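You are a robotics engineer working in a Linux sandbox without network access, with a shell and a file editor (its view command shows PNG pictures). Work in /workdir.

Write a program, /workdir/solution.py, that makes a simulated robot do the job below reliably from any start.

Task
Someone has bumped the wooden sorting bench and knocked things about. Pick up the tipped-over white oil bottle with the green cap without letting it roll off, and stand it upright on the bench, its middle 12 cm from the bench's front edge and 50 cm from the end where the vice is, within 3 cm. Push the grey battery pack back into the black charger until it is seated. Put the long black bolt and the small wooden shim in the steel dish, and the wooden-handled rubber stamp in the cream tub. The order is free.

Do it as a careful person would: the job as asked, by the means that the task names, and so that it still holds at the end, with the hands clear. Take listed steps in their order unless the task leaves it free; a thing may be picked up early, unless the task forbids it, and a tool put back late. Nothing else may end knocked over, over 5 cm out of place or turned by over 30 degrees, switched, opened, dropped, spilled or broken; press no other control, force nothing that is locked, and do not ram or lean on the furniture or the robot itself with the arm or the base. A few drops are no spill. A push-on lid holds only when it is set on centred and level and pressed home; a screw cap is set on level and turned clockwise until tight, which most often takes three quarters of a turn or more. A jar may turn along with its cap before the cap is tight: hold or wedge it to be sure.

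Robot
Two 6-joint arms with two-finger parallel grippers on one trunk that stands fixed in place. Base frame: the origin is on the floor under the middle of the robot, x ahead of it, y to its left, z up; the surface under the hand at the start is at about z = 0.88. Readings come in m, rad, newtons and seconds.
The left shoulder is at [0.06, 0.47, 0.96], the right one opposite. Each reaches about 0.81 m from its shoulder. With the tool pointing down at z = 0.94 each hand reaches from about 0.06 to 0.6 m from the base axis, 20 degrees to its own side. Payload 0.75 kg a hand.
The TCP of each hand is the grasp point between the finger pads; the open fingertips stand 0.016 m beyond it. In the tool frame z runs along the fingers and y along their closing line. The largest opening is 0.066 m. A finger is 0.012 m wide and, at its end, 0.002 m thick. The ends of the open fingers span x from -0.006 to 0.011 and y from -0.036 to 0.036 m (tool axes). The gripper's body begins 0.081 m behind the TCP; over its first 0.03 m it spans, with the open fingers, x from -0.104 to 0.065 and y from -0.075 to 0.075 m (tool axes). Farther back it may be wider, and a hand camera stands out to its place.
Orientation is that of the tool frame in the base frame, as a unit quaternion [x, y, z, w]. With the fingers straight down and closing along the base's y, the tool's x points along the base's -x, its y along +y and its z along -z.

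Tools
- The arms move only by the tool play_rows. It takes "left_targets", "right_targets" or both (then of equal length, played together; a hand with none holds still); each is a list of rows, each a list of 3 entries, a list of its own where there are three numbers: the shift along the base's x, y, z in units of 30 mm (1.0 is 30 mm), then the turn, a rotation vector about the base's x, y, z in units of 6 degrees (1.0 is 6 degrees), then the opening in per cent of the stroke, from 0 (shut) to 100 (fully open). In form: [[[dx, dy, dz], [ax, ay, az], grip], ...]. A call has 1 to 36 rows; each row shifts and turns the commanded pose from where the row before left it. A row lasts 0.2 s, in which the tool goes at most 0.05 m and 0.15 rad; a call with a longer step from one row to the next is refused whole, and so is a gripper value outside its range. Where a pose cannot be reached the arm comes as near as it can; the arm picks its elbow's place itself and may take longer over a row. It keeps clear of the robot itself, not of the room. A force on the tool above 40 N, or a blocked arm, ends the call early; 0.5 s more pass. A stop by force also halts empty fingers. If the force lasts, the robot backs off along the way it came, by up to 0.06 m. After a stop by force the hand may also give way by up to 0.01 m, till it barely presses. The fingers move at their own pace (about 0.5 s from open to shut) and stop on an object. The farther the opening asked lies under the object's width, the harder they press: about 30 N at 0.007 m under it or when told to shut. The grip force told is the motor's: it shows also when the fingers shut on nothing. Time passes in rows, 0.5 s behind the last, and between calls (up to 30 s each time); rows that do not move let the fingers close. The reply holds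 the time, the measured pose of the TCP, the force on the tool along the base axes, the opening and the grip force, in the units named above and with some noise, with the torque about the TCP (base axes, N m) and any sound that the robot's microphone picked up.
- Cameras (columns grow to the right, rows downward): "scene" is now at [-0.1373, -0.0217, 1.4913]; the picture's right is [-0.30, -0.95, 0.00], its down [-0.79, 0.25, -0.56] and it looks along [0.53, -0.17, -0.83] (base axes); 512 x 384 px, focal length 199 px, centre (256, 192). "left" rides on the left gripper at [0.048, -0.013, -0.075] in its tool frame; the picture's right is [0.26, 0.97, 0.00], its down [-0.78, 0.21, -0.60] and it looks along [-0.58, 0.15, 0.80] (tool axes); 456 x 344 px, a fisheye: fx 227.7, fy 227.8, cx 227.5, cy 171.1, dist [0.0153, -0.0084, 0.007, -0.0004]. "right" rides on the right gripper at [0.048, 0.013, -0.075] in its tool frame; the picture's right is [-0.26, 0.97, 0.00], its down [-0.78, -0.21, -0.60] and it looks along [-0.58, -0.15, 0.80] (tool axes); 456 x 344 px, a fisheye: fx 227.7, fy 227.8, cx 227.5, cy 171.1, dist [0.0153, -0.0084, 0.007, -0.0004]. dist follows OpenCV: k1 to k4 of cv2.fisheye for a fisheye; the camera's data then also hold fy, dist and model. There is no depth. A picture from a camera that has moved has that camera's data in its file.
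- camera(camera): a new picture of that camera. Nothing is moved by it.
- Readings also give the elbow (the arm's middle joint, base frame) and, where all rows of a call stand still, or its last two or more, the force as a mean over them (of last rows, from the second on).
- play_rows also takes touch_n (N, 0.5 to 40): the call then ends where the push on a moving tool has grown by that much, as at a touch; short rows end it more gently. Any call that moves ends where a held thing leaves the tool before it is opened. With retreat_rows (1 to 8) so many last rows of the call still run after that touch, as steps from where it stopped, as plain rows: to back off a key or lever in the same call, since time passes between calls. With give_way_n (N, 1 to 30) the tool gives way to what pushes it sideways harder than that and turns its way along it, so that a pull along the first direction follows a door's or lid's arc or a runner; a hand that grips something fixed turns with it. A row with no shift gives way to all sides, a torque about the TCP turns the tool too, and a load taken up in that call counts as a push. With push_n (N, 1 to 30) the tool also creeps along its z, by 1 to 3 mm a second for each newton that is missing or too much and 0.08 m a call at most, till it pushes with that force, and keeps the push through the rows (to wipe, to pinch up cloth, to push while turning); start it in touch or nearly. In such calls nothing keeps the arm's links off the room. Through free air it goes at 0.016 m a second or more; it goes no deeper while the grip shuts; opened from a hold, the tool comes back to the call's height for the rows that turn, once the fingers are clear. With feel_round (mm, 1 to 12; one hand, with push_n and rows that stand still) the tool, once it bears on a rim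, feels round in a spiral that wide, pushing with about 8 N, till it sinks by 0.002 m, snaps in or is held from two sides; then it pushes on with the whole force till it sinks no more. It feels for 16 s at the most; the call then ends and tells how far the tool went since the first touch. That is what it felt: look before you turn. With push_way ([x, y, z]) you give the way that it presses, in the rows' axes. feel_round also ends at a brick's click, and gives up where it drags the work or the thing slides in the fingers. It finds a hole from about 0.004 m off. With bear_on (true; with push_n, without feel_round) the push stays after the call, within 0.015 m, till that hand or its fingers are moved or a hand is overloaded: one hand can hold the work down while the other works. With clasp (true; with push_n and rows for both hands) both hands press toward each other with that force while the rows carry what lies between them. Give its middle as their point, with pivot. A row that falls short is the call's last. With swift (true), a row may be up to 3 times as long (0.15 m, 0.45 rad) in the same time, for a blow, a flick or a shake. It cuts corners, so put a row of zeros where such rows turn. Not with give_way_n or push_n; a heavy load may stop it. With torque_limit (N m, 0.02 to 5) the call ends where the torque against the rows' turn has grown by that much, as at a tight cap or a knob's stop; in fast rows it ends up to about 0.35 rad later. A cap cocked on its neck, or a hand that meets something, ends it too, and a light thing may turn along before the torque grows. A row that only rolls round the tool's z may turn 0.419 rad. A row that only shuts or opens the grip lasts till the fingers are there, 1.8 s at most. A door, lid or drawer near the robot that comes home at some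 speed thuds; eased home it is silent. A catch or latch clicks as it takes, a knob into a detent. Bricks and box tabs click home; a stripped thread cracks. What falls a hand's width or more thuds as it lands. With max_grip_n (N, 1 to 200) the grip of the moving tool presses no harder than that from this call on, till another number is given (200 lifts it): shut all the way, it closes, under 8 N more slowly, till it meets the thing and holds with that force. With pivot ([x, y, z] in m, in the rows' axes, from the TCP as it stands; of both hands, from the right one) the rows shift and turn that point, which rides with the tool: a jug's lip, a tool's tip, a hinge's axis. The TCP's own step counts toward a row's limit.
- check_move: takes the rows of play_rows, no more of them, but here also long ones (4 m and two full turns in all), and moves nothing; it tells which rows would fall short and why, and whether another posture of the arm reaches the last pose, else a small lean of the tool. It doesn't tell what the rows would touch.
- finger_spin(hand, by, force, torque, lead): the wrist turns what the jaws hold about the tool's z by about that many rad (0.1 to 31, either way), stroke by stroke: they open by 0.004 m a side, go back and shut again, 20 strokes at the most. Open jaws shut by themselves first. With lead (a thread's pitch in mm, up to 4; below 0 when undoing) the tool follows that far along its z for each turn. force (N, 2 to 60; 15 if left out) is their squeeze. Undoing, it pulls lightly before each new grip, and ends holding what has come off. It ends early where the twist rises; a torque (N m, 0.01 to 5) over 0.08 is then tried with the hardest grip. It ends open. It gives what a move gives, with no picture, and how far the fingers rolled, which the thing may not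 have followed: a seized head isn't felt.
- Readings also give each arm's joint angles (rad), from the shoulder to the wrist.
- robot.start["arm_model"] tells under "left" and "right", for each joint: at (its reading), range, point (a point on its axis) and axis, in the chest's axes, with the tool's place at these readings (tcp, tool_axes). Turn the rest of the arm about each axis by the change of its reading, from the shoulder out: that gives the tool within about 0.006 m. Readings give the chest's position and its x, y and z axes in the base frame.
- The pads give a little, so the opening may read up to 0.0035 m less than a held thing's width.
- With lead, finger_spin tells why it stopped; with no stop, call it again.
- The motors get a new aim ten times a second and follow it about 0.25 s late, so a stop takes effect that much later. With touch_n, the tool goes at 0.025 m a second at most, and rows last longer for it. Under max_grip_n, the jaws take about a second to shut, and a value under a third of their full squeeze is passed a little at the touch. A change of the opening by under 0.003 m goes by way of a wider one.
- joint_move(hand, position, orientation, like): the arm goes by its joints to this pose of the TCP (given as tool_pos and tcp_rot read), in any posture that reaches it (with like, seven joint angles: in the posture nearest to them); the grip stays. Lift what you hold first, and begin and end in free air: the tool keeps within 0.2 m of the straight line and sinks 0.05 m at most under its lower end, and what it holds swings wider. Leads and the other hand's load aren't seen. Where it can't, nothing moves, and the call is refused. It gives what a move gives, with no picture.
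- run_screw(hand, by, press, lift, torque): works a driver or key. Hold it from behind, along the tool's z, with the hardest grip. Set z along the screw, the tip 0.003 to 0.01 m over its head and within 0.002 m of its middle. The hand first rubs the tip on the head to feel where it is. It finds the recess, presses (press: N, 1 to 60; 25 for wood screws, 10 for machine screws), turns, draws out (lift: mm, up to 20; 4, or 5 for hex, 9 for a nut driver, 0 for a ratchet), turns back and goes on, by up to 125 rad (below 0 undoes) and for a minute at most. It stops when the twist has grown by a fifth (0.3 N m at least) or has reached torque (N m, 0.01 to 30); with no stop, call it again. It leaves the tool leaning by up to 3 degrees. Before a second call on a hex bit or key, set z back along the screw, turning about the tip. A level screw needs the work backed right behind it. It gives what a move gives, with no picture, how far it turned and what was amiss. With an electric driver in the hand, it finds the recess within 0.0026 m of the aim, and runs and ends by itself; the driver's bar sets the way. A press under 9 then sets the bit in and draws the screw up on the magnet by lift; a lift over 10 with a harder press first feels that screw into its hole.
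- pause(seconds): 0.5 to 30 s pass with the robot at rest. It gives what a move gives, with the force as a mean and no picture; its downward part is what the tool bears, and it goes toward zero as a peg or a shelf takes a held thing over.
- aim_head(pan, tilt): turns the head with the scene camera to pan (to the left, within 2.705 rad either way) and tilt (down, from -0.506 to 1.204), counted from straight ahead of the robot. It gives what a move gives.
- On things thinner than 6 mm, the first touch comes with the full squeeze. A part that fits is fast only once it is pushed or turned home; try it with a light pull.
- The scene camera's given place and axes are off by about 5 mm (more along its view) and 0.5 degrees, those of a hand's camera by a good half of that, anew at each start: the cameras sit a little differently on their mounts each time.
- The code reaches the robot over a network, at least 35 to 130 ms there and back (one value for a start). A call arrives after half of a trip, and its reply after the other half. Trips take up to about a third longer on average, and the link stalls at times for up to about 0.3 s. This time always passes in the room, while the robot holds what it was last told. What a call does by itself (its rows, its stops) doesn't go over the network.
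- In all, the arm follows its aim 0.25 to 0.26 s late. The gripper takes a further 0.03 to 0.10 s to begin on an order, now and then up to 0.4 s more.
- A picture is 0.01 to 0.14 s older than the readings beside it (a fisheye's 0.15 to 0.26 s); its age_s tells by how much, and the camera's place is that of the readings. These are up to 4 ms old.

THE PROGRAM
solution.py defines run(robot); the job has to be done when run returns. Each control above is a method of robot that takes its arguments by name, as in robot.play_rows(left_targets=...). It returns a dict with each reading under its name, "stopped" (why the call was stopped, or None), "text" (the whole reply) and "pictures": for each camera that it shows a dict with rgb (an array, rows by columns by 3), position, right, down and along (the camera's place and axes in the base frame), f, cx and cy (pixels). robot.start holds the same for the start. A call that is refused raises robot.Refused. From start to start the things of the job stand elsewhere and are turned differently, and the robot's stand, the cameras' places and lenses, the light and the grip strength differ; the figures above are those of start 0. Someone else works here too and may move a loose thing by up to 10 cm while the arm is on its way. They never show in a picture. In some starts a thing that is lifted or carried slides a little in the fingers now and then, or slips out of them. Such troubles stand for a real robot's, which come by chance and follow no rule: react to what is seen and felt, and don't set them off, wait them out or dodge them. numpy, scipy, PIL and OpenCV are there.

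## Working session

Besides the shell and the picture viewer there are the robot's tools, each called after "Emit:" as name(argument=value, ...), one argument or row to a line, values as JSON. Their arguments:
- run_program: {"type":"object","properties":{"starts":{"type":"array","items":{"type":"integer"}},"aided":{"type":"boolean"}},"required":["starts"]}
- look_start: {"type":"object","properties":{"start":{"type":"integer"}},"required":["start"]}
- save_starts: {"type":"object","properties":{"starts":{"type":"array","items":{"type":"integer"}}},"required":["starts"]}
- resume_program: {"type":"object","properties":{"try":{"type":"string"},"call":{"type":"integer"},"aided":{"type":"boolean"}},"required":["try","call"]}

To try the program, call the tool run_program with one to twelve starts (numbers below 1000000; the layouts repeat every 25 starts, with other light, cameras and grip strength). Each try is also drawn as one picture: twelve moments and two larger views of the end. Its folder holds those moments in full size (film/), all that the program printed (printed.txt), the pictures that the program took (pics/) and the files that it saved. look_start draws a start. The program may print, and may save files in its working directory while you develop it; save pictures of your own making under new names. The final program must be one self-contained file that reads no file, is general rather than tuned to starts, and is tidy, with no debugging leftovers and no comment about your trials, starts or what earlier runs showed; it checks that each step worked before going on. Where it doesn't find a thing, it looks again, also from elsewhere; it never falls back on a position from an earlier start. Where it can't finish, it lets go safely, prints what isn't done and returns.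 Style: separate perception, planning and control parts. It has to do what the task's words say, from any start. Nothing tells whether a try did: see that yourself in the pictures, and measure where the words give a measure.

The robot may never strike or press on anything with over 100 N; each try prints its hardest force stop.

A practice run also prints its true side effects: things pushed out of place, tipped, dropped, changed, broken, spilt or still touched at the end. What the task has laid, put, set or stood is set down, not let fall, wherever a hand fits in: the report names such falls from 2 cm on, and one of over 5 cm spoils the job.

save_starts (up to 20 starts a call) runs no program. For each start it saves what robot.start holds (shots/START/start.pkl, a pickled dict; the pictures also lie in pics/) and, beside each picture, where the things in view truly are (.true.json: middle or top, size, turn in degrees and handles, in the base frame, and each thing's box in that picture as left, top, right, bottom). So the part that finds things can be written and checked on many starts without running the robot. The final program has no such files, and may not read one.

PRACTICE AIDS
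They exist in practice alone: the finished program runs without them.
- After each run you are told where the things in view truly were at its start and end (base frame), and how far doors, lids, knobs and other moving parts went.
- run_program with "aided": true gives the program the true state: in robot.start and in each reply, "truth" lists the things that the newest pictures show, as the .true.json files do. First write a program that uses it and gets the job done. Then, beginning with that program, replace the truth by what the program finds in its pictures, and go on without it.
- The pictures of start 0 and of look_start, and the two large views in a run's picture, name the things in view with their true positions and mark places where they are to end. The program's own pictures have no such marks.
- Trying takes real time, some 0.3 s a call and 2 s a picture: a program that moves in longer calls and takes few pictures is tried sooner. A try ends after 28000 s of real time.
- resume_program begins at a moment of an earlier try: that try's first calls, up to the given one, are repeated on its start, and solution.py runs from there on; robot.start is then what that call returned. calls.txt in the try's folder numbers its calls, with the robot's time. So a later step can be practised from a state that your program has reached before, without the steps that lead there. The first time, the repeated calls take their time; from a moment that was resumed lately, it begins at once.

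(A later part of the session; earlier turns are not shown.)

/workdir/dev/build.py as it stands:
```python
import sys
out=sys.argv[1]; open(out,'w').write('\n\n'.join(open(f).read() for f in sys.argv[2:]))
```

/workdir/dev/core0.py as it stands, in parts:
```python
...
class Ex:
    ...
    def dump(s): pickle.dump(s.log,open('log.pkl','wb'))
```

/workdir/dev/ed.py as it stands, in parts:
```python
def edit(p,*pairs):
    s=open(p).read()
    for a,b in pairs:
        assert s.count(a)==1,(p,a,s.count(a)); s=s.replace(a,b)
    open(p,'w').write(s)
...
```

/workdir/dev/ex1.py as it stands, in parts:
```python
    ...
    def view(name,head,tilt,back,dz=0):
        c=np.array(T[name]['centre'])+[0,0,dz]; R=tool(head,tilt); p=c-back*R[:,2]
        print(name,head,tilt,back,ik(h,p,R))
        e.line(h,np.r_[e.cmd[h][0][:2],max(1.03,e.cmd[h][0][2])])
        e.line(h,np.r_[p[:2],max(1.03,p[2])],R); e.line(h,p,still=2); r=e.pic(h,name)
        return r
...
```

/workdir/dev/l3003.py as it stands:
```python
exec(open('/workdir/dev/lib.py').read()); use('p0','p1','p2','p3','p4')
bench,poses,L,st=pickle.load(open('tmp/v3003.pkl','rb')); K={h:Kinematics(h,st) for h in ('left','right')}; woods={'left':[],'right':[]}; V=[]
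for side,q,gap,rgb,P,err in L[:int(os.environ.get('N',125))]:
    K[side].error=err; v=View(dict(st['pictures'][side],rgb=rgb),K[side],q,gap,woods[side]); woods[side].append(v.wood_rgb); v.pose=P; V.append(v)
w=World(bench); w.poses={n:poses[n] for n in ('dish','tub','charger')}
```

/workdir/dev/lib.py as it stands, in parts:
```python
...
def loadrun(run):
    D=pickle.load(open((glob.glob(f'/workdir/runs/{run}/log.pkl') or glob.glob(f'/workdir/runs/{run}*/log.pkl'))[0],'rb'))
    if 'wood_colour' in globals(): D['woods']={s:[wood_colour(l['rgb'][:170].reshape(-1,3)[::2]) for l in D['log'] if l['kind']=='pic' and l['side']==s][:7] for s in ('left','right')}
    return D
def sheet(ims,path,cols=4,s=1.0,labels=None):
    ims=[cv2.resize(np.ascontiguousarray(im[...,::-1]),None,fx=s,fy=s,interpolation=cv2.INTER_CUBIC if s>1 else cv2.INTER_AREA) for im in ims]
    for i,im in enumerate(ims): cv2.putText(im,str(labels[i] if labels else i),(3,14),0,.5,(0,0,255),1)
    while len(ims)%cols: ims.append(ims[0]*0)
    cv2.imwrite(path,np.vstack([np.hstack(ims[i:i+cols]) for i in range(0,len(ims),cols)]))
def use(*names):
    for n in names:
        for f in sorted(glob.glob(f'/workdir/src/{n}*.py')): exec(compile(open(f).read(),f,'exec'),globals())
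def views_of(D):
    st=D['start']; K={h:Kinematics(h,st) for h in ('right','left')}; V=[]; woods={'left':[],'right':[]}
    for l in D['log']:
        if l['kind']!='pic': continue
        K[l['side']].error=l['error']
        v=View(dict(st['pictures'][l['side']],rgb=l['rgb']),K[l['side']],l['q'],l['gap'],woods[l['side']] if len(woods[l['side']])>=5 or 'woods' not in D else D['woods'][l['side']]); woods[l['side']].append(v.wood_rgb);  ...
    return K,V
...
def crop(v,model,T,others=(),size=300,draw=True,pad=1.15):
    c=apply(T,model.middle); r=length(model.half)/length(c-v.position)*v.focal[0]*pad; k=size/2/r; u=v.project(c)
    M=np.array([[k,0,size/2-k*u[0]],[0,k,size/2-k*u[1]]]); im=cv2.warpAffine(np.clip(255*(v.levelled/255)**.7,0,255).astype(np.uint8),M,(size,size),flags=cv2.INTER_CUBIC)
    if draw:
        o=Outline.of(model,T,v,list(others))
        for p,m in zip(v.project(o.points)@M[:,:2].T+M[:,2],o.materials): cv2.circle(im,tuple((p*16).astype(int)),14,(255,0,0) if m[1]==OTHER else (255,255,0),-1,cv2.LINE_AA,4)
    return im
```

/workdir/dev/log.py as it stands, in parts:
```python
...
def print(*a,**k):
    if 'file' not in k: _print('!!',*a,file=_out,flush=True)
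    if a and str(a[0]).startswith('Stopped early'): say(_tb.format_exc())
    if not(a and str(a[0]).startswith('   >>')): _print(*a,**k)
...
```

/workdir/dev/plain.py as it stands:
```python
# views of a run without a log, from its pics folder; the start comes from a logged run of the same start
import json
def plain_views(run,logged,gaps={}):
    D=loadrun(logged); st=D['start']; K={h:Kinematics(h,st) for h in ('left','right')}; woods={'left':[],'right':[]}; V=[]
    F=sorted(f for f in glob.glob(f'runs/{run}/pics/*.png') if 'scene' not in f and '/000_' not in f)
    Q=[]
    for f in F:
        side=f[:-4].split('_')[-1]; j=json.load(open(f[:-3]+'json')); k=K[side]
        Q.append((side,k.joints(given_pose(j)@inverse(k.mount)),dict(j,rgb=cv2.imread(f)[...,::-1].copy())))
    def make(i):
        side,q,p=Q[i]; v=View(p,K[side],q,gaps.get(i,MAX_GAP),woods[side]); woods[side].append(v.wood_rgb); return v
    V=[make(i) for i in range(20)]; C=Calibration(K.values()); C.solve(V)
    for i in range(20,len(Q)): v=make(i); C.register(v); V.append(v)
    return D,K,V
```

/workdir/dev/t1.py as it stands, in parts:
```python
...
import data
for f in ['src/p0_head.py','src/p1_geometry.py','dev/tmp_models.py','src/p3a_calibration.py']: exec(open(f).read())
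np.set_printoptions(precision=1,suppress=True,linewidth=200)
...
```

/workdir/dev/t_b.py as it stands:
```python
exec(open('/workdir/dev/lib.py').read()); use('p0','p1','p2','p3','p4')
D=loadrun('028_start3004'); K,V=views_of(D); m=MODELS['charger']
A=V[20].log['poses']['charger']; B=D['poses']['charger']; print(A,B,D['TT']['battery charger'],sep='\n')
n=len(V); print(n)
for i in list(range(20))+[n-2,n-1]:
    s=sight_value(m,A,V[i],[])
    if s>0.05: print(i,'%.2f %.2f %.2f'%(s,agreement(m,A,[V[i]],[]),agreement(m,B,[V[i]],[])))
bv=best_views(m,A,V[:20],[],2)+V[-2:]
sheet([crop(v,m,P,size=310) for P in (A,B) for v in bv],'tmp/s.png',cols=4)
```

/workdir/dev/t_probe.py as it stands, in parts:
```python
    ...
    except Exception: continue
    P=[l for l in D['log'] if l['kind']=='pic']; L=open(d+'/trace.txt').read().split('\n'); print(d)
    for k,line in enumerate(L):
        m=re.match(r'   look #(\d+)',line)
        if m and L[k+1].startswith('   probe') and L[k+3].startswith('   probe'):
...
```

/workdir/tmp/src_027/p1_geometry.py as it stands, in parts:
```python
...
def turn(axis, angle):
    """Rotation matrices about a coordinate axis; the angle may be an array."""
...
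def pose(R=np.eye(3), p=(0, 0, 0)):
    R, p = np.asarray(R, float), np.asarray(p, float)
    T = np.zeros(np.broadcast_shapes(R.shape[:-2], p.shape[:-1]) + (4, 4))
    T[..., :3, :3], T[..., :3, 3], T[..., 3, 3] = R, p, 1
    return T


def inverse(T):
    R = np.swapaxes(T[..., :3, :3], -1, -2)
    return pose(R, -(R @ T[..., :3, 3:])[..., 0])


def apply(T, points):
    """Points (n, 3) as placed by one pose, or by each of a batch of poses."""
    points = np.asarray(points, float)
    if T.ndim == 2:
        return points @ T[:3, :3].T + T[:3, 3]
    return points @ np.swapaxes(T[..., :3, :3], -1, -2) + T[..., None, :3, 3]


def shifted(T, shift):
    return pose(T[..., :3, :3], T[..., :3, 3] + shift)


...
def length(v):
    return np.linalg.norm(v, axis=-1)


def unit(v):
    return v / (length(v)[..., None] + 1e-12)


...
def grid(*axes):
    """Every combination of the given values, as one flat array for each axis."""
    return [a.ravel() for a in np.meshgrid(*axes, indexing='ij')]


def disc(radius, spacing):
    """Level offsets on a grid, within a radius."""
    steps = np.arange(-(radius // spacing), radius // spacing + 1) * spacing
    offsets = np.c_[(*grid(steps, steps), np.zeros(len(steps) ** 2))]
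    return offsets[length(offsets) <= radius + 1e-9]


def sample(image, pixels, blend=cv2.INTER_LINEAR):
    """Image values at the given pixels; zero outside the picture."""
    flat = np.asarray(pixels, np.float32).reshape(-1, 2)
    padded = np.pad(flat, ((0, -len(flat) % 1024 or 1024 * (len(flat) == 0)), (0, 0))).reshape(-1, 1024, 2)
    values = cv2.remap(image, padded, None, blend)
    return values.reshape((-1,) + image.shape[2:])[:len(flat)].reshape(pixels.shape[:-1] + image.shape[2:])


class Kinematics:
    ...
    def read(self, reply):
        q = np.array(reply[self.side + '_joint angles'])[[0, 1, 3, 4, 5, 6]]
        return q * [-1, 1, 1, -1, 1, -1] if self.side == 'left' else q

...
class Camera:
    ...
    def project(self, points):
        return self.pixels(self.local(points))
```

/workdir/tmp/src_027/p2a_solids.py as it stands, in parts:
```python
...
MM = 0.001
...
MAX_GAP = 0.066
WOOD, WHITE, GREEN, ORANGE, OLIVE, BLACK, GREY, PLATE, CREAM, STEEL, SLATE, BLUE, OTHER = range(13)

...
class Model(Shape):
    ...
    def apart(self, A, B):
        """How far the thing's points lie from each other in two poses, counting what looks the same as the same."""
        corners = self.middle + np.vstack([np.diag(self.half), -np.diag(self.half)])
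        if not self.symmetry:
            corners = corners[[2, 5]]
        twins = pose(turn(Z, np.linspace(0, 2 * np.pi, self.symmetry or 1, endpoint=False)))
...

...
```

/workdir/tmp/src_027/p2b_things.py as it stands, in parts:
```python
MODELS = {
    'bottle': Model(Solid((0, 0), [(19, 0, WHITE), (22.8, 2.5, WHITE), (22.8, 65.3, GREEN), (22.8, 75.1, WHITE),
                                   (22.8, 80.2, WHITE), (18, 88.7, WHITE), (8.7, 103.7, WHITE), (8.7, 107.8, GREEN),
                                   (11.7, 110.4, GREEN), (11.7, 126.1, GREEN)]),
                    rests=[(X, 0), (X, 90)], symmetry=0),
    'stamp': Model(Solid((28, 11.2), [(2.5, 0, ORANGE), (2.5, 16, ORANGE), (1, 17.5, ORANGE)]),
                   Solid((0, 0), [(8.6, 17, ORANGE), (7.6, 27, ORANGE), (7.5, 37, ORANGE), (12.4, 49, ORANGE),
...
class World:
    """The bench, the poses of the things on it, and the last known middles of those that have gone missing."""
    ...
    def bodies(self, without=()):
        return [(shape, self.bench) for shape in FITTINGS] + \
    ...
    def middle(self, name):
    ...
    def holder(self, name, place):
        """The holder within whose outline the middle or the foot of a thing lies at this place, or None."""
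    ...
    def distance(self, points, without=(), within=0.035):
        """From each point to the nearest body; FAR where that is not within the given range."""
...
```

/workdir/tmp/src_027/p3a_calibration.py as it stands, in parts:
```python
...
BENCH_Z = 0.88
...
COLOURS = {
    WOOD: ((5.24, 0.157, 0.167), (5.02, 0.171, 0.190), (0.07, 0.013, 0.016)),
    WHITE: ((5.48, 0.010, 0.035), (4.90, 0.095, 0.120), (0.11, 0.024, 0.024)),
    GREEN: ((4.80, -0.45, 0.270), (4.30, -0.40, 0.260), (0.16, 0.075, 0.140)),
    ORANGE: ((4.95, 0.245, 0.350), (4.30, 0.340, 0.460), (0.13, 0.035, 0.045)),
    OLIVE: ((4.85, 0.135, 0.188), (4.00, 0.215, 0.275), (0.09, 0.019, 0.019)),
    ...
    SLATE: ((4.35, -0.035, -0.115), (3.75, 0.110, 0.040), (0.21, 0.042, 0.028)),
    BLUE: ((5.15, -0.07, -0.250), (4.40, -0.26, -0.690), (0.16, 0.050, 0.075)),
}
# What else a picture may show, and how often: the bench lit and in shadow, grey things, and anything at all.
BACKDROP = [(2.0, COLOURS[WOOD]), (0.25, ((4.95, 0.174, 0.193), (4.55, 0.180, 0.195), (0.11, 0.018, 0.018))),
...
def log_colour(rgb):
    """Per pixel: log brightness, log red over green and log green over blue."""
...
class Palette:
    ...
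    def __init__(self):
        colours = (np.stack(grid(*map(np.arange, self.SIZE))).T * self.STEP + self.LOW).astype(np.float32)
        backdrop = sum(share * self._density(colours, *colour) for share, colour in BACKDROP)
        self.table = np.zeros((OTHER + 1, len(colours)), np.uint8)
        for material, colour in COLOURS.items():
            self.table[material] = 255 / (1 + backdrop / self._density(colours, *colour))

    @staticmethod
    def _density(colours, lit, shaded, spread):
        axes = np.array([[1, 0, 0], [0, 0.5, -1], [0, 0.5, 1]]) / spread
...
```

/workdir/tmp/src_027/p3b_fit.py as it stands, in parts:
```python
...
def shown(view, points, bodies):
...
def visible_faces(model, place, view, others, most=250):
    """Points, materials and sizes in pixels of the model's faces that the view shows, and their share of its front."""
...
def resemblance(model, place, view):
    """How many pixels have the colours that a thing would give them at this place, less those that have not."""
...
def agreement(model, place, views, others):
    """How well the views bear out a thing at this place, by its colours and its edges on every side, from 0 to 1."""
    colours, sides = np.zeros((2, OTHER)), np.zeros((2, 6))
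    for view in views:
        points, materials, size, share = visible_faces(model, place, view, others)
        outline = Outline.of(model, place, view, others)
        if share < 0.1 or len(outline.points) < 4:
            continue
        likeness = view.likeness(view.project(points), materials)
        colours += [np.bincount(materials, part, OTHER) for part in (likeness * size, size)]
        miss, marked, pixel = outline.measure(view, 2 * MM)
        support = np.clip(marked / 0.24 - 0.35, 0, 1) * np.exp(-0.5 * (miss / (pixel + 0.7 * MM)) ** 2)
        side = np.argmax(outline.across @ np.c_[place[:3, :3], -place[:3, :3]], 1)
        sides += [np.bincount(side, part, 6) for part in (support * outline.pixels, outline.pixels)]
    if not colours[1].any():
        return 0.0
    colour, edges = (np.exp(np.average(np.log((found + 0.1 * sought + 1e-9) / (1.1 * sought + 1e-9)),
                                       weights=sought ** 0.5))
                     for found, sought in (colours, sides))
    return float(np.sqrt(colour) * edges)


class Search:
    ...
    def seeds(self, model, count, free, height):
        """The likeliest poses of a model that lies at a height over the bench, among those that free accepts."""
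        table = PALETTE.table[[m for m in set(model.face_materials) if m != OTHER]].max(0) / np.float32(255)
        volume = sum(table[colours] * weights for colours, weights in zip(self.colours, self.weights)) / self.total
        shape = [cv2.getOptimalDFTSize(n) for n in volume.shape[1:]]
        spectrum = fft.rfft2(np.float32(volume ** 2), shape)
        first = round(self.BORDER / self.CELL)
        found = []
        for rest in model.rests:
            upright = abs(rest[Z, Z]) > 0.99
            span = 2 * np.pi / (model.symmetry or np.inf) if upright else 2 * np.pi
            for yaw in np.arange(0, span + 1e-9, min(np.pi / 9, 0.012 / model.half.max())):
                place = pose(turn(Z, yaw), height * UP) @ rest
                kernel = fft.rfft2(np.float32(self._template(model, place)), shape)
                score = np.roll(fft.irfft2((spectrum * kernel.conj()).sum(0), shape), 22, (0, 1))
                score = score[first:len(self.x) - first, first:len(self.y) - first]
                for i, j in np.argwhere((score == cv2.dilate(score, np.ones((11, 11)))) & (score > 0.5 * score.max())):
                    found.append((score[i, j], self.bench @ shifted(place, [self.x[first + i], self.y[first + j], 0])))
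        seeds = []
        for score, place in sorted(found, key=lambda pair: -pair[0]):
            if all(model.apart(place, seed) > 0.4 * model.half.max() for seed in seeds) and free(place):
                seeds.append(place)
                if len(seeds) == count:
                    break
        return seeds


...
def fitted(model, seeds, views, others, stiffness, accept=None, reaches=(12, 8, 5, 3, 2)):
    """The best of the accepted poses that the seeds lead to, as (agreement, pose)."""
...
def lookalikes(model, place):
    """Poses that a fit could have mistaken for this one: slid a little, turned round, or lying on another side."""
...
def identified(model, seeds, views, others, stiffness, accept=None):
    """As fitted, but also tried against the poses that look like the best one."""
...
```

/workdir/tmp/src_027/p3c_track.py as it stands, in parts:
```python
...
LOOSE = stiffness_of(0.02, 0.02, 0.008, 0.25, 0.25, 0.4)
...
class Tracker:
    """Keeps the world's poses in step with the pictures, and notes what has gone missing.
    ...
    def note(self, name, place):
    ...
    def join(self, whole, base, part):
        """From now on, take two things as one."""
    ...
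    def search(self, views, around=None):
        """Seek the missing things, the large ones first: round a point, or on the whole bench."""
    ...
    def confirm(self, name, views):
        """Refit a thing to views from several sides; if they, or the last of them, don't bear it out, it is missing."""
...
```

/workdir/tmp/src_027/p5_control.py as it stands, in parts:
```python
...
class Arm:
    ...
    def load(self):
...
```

View /workdir/tmp/s.png

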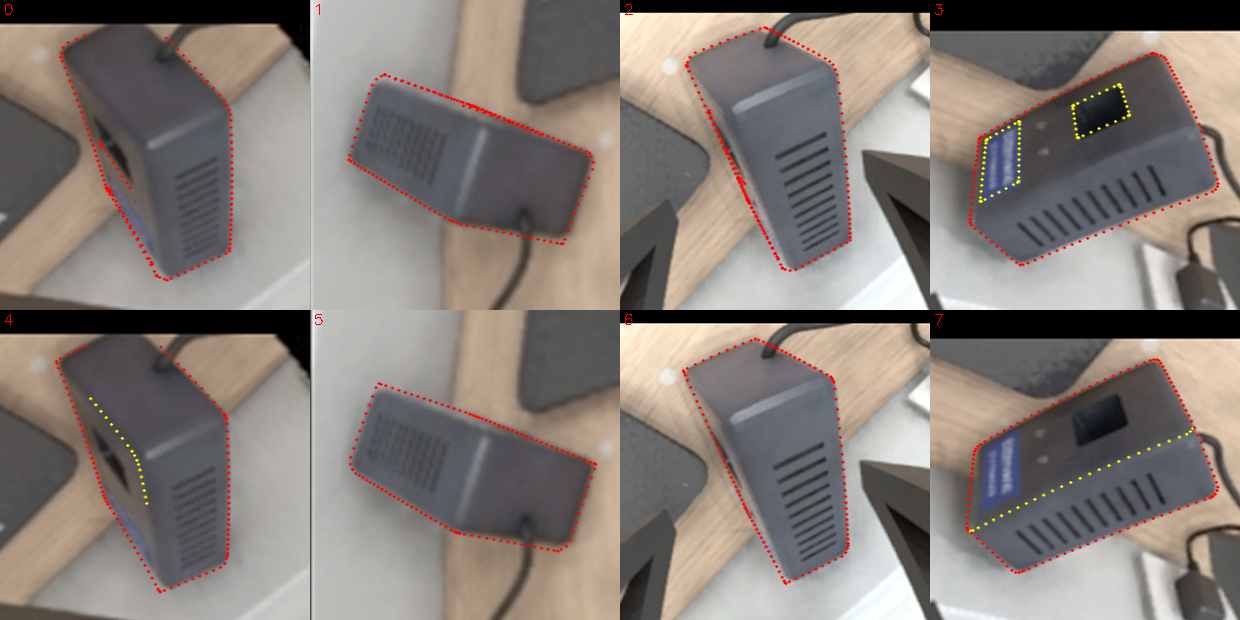

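View /workdir/tmp/s2.png

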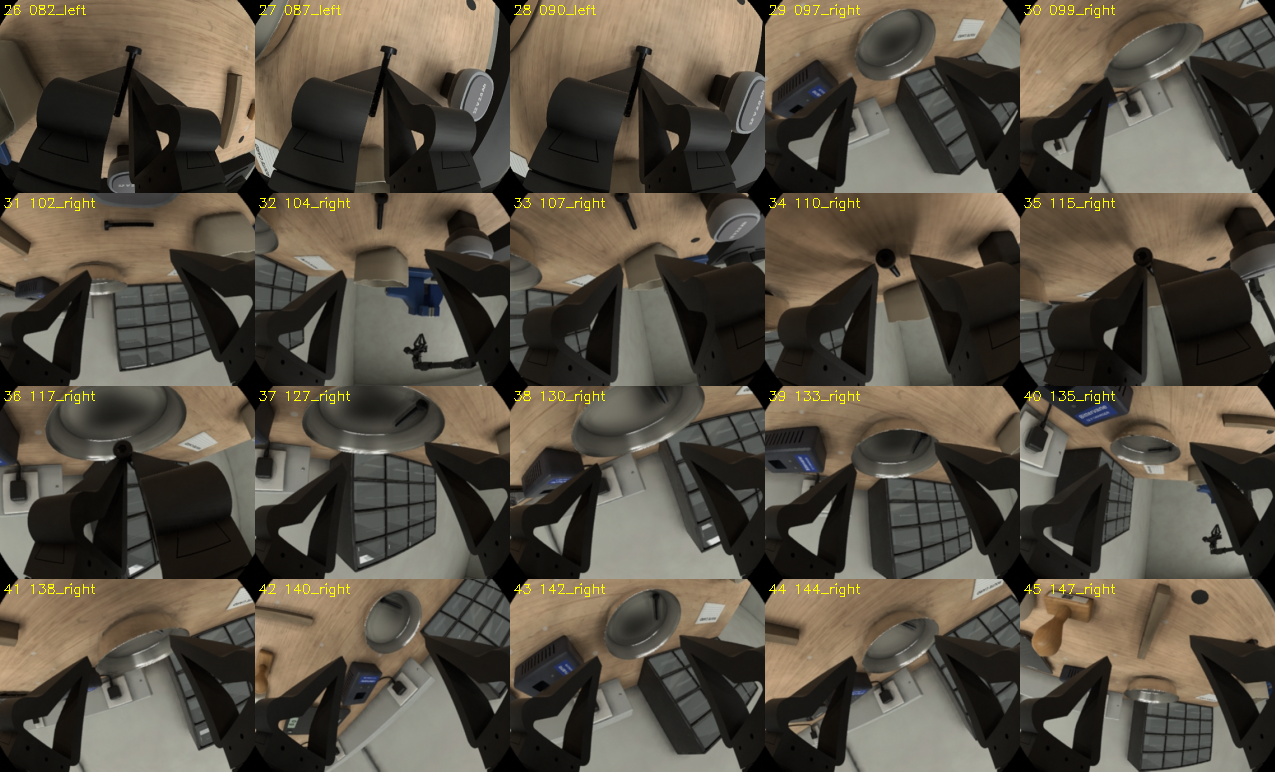

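```bash
cd /workdir; cat > dev/t_c.py <<'E'
exec(open('/workdir/dev/l3003.py').read())
P=pickle.load(open('tmp/stampP.pkl','rb')); m=MODELS['stamp']
under=apply(P,np.c_[(*grid(np.arange(-20,21,4.),np.arange(-6,7,3.),[0.]),)]*MM)
lab=apply(P,np.c_[(*grid(np.r_[-24:-12:3.,14:25:3.],[13.7],np.arange(8,14,2.)),)]*MM)
for i in list(range(51,62))+[80]+list(range(84,125)):
    v=V[i]
    for nm,pts,n in (('under',under,-P[:3,2]),('label',lab,P[:3,1])):
        if unit(v.position-pts.mean(0))@n>0.35 and shown(v,pts,[]).mean()>0.9 and length(v.position-pts.mean(0))<0.35 and (i<84 or nm=='under'):
            c=log_colour(sample(v.levelled,v.project(pts))); print(i,v.kin.side,nm,np.median(c,0).round(2),c.std(0).round(2))
E
python3 dev/t_c.py | head -40; sed -n 1,12p dev/t_true.py
```

```text
51 left label [5.45 0.02 0.03] [0.1  0.04 0.05]
52 left label [ 5.47  0.01 -0.01] [0.03 0.02 0.03]
54 left label [5.45 0.04 0.01] [0.08 0.04 0.05]
57 left label [5.36 0.03 0.05] [0.13 0.05 0.07]
59 left label [ 5.57  0.02 -0.  ] [0.18 0.07 0.11]
61 left label [4.77 0.02 0.02] [0.45 0.02 0.04]
80 left under [3.65 0.66 0.16] [0.11 0.06 0.03]
80 left label [5.07 0.04 0.06] [0.1  0.04 0.03]
86 left under [4.01 0.7  0.12] [0.1  0.1  0.03]
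90 left under [4.04 0.69 0.14] [0.1  0.08 0.03]
99 left under [4.06 0.66 0.13] [0.16 0.12 0.04]
108 right under [3.99 0.64 0.14] [0.22 0.14 0.04]
109 right under [4.09 0.64 0.12] [0.17 0.11 0.04]
118 left under [4.02 0.66 0.14] [0.2  0.14 0.04]
119 left under [4.05 0.66 0.12] [0.14 0.11 0.04]
# in-hand truth vs estimate: python3 dev/t_true.py run from to
exec(open('/workdir/dev/lib.py').read()); use('p0','p1','p2','p3','p4')
D=loadrun(sys.argv[1]); P=[l for l in D['log'] if l['kind']=='pic']
TN=dict(battery='spare battery pack',charger='battery charger',bottle='silicone oil bottle',stamp='rubber stamp',shim='wooden shim',bolt='roller bolt')
for i in range(int(sys.argv[2]),int(sys.argv[3])+1):
    l=P[i]; K,(v,)=views_of(dict(D,log=[l])); T={t['name']:t for t in l['truth']}; s=str(i)
    poses=dict(l.get('poses',{}))
    if l.get('held'): poses[l['held'][0]]=v.tool@l['held'][1]
    for n in sys.argv[4].split(','):
        if TN[n] in T and n in poses:
            t=T[TN[n]]; s+='  %s true-est %s tilt %s/%.0f yaw %s/%.0f'%(n,((np.array(t['centre'])-apply(poses[n],MODELS[n].middle))*1e3).round(0),t.get('tilt'),np.degrees(np.arccos(poses[n][2,2])),t.get('yaw'),np.degrees(np.arctan2(poses[n][1,0],poses[n][0,0])))
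    print(s)
```

```bash
cd /workdir; python3 - <<'E'
exec(open('dev/ed.py').read())
edit('src/p2a_solids.py',("SLATE, BLUE, OTHER = range(13)","SLATE, BLUE, RED, LABELLED, OTHER = range(15)"))
edit('src/p2b_things.py',("[(2.5, 0, ORANGE), (2.5, 16, ORANGE), (1, 17.5, ORANGE)]),","[(0.6, 0, RED), (0.6, 2.4, ORANGE), (2.5, 2.8, LABELLED), (2.5, 16, ORANGE),\n                                      (1, 17.5, ORANGE)]),"))
edit('src/p3a_calibration.py',("(0.16, 0.050, 0.075)),\n}","(0.16, 0.050, 0.075)),\n    RED: ((4.30, 0.620, 0.120), (3.40, 0.660, 0.150), (0.18, 0.090, 0.050)),\n}"),
("self._density(colours, *colour))\n\n    @staticmethod","self._density(colours, *colour))\n        self.table[LABELLED] = self.table[[ORANGE, WHITE]].max(0)\n\n    @staticmethod"))
edit('src/p3b_fit.py',("if m != OTHER]].max(0)","if m in COLOURS]].max(0)"),
('''by its colours and its edges on every side, from 0 to 1."""
    colours, sides = np.zeros((2, OTHER)), np.zeros((2, 6))''','''by its colours and its edges on every side: about 0 to 1.

    Marks that show where they should count extra, since they tell which way round a plain box lies.
    """
    colours, sides, marks = np.zeros((2, OTHER)), np.zeros((2, 6)), np.zeros(2)'''),
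('''        likeness = view.likeness(view.project(points), materials)
        colours += [np.bincount(materials, part, OTHER) for part in (likeness * size, size)]
''','''        pixels = view.project(points)
        likeness = view.likeness(pixels, materials)
        colours += [np.bincount(materials, part, OTHER) for part in (likeness * size, size)]
        for mark in model.marks:
            weights = size * (materials == mark.materials[-1])
            marks += [(likeness - view.likeness(pixels, mark.materials[0])) @ weights, weights.sum()]
'''),
("    return float(np.sqrt(colour) * edges)","    return float(np.sqrt(colour) * edges * (1 + 0.3 * marks[0] / (marks[1] + 200)))"))
E
python3 dev/t_b.py | tail -11; cat > dev/t_a.py <<'E'
exec(open('/workdir/dev/l3003.py').read())
T=Tracker(w); w.lost={'stamp':np.array([.55,.11,.9])}; T.last_seen['stamp']=poses['stamp']
T.search(V[51:55],np.array([.55,.11,.88])); m=MODELS['stamp']; P=w.poses.get('stamp'); print( w.middle('stamp')*1e3)
idx=[51,52,53,54,57,60,80,61]
print([(i,round(agreement(m,P,[V[i]],[]),2)) for i in idx], agreement(m,P,V[51:55],[]))
for vs in (V[83:87],V[87:91],V[91:111]):
    w.poses.pop('stamp',None); w.poses.pop('battery',None)
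    w.lost={'stamp':np.array([.55,.11,.9]),'battery':np.array([.55,.11,.9])}; T.last_seen['battery']=poses['battery']; T.last_seen['stamp']=P
    t=time.time(); T.search(vs,np.array([.55,.11,.88]) if len(vs)<10 else None)
    print({n:(w.middle(n).round(3),round(agreement(MODELS[n],w.poses[n],vs,w.bodies([n])),2),w.poses[n][2,:3]) for n in ('stamp','battery') if n in w.poses},time.time()-t)
E
python3 dev/t_a.py
```

```text
61
0 0.14 0.78 0.29
2 0.19 0.72 0.37
5 0.07 0.58 0.35
7 0.20 0.64 0.48
9 0.06 0.54 0.69
13 0.42 0.61 0.68
15 0.14 0.60 0.40
16 0.30 0.69 0.82
59 1.20 0.49 0.64
60 0.72 0.86 0.69
[551.7  110.07 895.61]
[(51, 0.63), (52, 0.43), (53, 0.53), (54, 0.53), (57, 0.57), (60, 0.49), (80, 0.56), (61, 0.14)] 0.5579048120688058
{'stamp': (array([0.56, 0.1 , 0.9 ]), 0.48, array([-0.  ,  1.  ,  0.03])), 'battery': (array([0.57, 0.15, 0.91]), 0.43, array([-0.68,  0.73,  0.04]))} 12.323849201202393
{'stamp': (array([0.56, 0.1 , 0.9 ]), 0.48, array([0.  , 1.  , 0.02])), 'battery': (array([0.57, 0.15, 0.91]), 0.45, array([-1.,  0., -0.]))} 4.365944862365723
{'stamp': (array([0.56, 0.1 , 0.9 ]), 0.46, array([0.  , 1.  , 0.02]))} 33.43750524520874
```

```bash
cd /workdir; cat > dev/t_d.py <<'E'
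exec(open('/workdir/dev/l3003.py').read())
P=pickle.load(open('tmp/stampP.pkl','rb')); T=Tracker(w); vs=V[83:91]
w.lost={'stamp':np.array([.55,.11,.9]),'battery':np.array([.55,.11,.9])}; T.last_seen['battery']=poses['battery']; T.last_seen['stamp']=P
T.search(vs,np.array([.55,.11,.88])); m=MODELS['battery']; B=w.poses['battery']; print(B,[round(agreement(m,B,[v],w.bodies(['battery'])),2) for v in vs])
sheet([crop(v,m,B,w.bodies(['battery']),size=250,pad=1.5) for v in vs],'tmp/s.png',cols=4)
E
N=92 python3 dev/t_d.py; cat > dev/t_flip.py <<'E'
exec(open('/workdir/dev/lib.py').read()); use('p0','p1','p2','p3','p4')
import re
m=MODELS['charger']
for d in sorted(glob.glob('runs/02[3-9]_start*')+glob.glob('runs/03*_start*')):
    if int(d.split('start')[1])%25 not in (4,10) or not os.path.exists(d+'/log.pkl'): continue
    D=loadrun(d[5:]); tr=open(d+'/trace.txt').read(); P=[l for l in D['log'] if l['kind']=='pic']
    k=tr.find('confirm charger')
    if k<0: continue
    idx=[int(x) for x in re.findall(r'look #(\d+)',tr[:k])[-2:]]
    K,V=views_of(dict(D,log=P[:20]+[P[i] for i in idx])); A=P[20]['poses']['charger']; s=d[5:]
    for vs in (V[:20],V[20:]):
        sc=[fitted(m,[x],vs,[],m.unrest) for x in [A]+[x for x in lookalikes(m,A) if m.apart(x,A)>0.04]]
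        s+=' | %.2f vs '%sc[0][0]+' '.join('%.2f'%x[0] for x in sc[1:])
    print(s,flush=True)
E
python3 dev/t_flip.py
```

```text
[[-0.6  -0.47  0.64  0.55]
 [ 0.53  0.36  0.76  0.13]
 [-0.59  0.8   0.04  0.91]
 [ 0.    0.    0.    1.  ]] [0.67, 0.31, 0.49, 0.53, 0.6, 0.34, 0.61, 0.54]
023_start210 | 0.85 vs 0.38 0.59 0.54 | 0.68 vs 0.40 0.52 0.52
024_start229 | 0.73 vs 0.63 0.60 0.51 | 0.85 vs 0.40 0.62 0.62
024_start235 | 0.80 vs 0.40 0.55 0.50 | 0.81 vs 0.30 0.59 0.59
025_start254 | 0.73 vs 0.63 0.56 0.51 | 0.78 vs 0.39 0.67 0.66
026_start260 | 0.80 vs 0.42 0.59 0.50 | 0.68 vs 0.32 0.58 0.58
028_start3004 | 0.65 vs 0.44 0.53 0.43 | 0.78 vs 0.36 0.66 0.67
```

View /workdir/tmp/s.png

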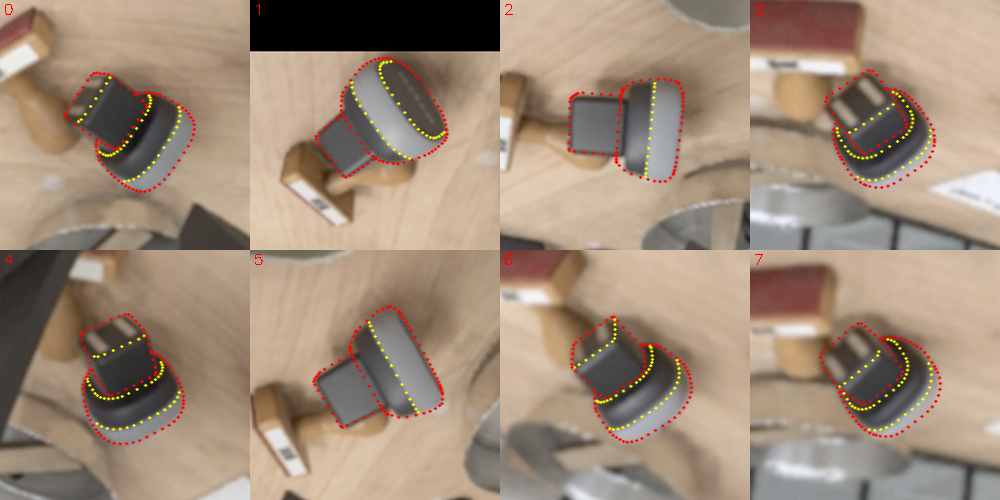

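```bash
cd /workdir; cat > dev/t_e.py <<'E'
exec(open('/workdir/dev/lib.py').read()); use('p0','p1','p2','p3','p4'); exec(open('dev/plain.py').read())
D,K,V=plain_views('027_start3006','028_start3006')
pickle.dump((D['bench'],D['poses'],[(v.kin.side,v.q,v.gap,v.rgb,v.pose,v.kin.error) for v in V],D['start']),open('tmp/v3006.pkl','wb'))
w=World(D['bench']); w.poses={n:D['poses'][n] for n in ('dish','tub','charger')}; m=MODELS['bolt']; vs=V[37:45]
c=w.middle('dish'); seeds=[pose(turn(Z,y),[*(c+o)[:2],BENCH_Z+.014])@m.rests[0] for o in disc(.045,.008) for y in np.radians(np.arange(0,360,15))]
seeds=[s for s in seeds if w.distance(apply(s,m.hull)).min()>-.002]
seeds.sort(key=lambda s:-sum(resemblance(m,s,v) for v in vs))
sc,P=identified(m,seeds[:10],vs,w.bodies(),LOOSE); print(sc,(apply(P,m.middle)-c)*1e3,P[2,2],[round(agreement(m,P,[v],w.bodies()),2) for v in vs])
for v in vs:
    pts,mat,size,share=visible_faces(m,P,v,w.bodies())
    if len(pts): print(np.median(log_colour(sample(v.levelled,v.project(pts))),0),'like %.2f share %.2f'%(v.likeness(v.project(pts),mat)@size/size.sum(),share))
sheet([crop(v,m,P,w.bodies(),size=250,pad=1.5,draw=d) for d in (0,1) for v in [vs[i] for i in (0,2,3,5,6)]],'tmp/s.png',cols=5)
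pickle.dump(P,open('tmp/boltP.pkl','wb'))
E
python3 dev/t_e.py
```

```text
0.6159121431874203 [-25.94  26.28  -5.51] -0.13161355480994164 [0.66, 0.18, 0.51, 0.7, 0.04, 0.64, 0.68, 0.36]
[ 3.51 -0.01  0.02] like 0.93 share 1.00
[ 4.01 -0.03 -0.05] like 0.65 share 0.25
[ 3.62 -0.01  0.01] like 0.91 share 0.85
[3.61 0.01 0.04] like 0.90 share 1.00
[4.68 0.19 0.22] like 0.03 share 0.40
[ 3.61 -0.   -0.  ] like 0.94 share 0.95
[3.5  0.01 0.02] like 0.94 share 1.00
[ 4.15 -0.01 -0.02] like 0.46 share 0.51
```

View /workdir/tmp/s.png

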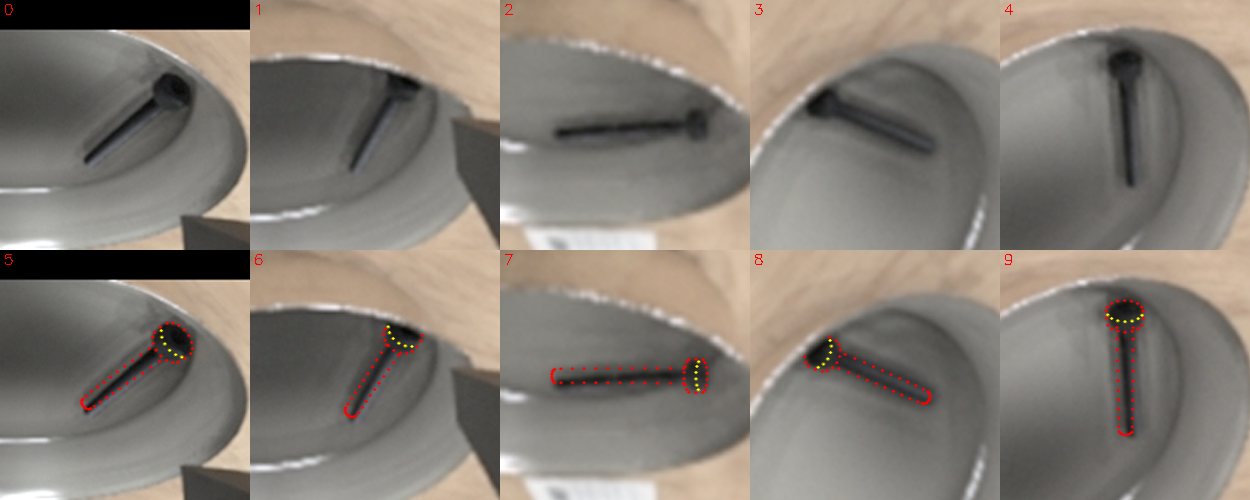

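```bash
cd /workdir; cat >> dev/t_d.py <<'E'
for v in vs:
    pts,mat,size,share=visible_faces(m,B,v,w.bodies(['battery']),2000); loc=apply(inverse(B),pts); c=log_colour(sample(v.levelled,v.project(pts))); lk=v.likeness(v.project(pts),mat); s=''
    for nm,k in (('stem',(loc[:,2]>.001)&(loc[:,2]<.0235)),('low',(loc[:,2]>.024)&(mat==BLACK)),('grey',mat==GREY),('plate',mat==PLATE)):
        k=k&(size>np.median(size)*.5)
        if k.sum()>5: s+=' %s %s %.2f'%(nm,np.median(c[k],0),lk[k]@size[k]/size[k].sum())
    print(s)
E
N=92 python3 dev/t_d.py | tail -8
cat > dev/t_f.py <<'E'
exec(open('/workdir/dev/l3003.py').read().replace('v3003','v3006'))
T=Tracker(w); P=pickle.load(open('tmp/boltP.pkl','rb')); c=w.middle('dish'); m=MODELS['bolt']
w.lost={'bolt':c}; T.last_seen['bolt']=shifted(P,[.03,-.02,0]); t=time.time(); T.search(V[39:43],c)
print((w.middle('bolt')-c)*1e3,w.holder('bolt',w.poses['bolt']),agreement(m,w.poses['bolt'],V[39:43],w.bodies(['bolt'])),time.time()-t)
for yaw in (0,1,2,4):
    T.note('bolt',pose(turn(Z,yaw),[c[0]+.01,c[1],BENCH_Z+.02])@m.rests[0]); t=time.time(); T.confirm('bolt',V[37:39]); print('confirm','bolt' in w.poses and (w.middle('bolt')-c)*1e3,time.time()-t)
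E
N=46 python3 dev/t_f.py
```

```text
 stem [3.63 0.01 0.03] 0.94 low [3.79 0.06 0.03] 0.89 grey [ 4.75 -0.   -0.  ] 0.92
 stem [4.17 0.02 0.01] 0.54 low [ 4.15  0.04 -0.01] 0.59 grey [ 4.9   0.01 -0.01] 0.91 plate [3.93 0.15 0.13] 0.00
 stem [ 4.4   0.   -0.01] 0.24 low [ 4.16  0.01 -0.02] 0.47 grey [ 4.91 -0.01 -0.04] 0.97
 stem [ 3.83 -0.   -0.03] 0.78 low [ 3.96  0.04 -0.03] 0.69 grey [ 5.07  0.01 -0.03] 0.89
 stem [3.48 0.04 0.03] 0.97 low [3.65 0.07 0.01] 0.92 grey [ 4.72  0.01 -0.  ] 0.92
 stem [4.36 0.05 0.03] 0.27 low [4.16 0.05 0.02] 0.56 grey [4.72 0.02 0.01] 0.91
 stem [3.87 0.04 0.03] 0.79 low [4.01 0.07 0.01] 0.57 grey [ 4.96  0.02 -0.01] 0.87
 stem [ 3.82  0.03 -0.  ] 0.83 low [3.99 0.08 0.01] 0.66 grey [5.03 0.05 0.01] 0.82
[ 133.16 -165.85  -17.55] None 0.7341462052979244 2.358858585357666
confirm False 0.5620770454406738
confirm [-39.41  11.65   4.01] 0.9169600009918213
confirm False 0.9654216766357422
confirm False 0.8969156742095947
```

```bash
cd /workdir; ls src dev; wc -l src/*; cat dev/mk.sh; cat dev/ed.py
```

```text
dev:
an1.py
an2.py
an3.py
an4.py
an5.py
an6.py
an7.py
ba0.py
base.py
boot.py
build.py
carve.py
colours.py
core0.py
crops.py
data.py
ed.py
ex1.py
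ex10.py
ex2.py
ex3.py
ex4.py
ex5.py
ex6.py
ex7.py
ex8.py
ex9.py
l3003.py
lib.py
log.py
meas.py
mk.sh
mon.sh
mont.py
opt.py
pics.py
plain.py
shapes.py
show.py
sum.py
t1.py
t_3003.py
t_a.py
t_abs.py
t_b.py
t_bolt.py
t_c.py
t_cast.py
t_d.py
t_dish.py
t_e.py
t_f.py
t_flip.py
t_floor.py
t_held.py
t_held2.py
t_held3.py
t_held4.py
t_lay.py
t_lean.py
t_mem.py
t_plan.py
t_probe.py
t_reach.py
t_right.py
t_search.py
t_seat.py
t_settle.py
t_shelf.py
t_sides.py
t_stops.py
t_stow.py
t_swing.py
t_true.py
t_watch.py
t_wood.py
tmp_models.py
tmp_plan.py
truthpose.py

src:
p0_head.py
p1_geometry.py
p2a_solids.py
p2b_things.py
p3a_calibration.py
p3b_fit.py
p3c_track.py
p4a_paths.py
p4b_grasps.py
p5_control.py
p6_job.py
    17 src/p0_head.py
   217 src/p1_geometry.py
   230 src/p2a_solids.py
   116 src/p2b_things.py
   346 src/p3a_calibration.py
   267 src/p3b_fit.py
   153 src/p3c_track.py
   103 src/p4a_paths.py
   334 src/p4b_grasps.py
   170 src/p5_control.py
   575 src/p6_job.py
  2528 total
#!/bin/sh
cd /workdir; python3 dev/build.py solution.py src/p* "$@" && python3 -c "import ast;ast.parse(open('solution.py').read())" && wc -l solution.py
def edit(p,*pairs):
    s=open(p).read()
    for a,b in pairs:
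        assert s.count(a)==1,(p,a,s.count(a)); s=s.replace(a,b)
    open(p,'w').write(s)
def between(p,a,b):
    s=open(p).read(); i=s.index(a); return s[i:s.index(b,i)] if b else s[i:]
```

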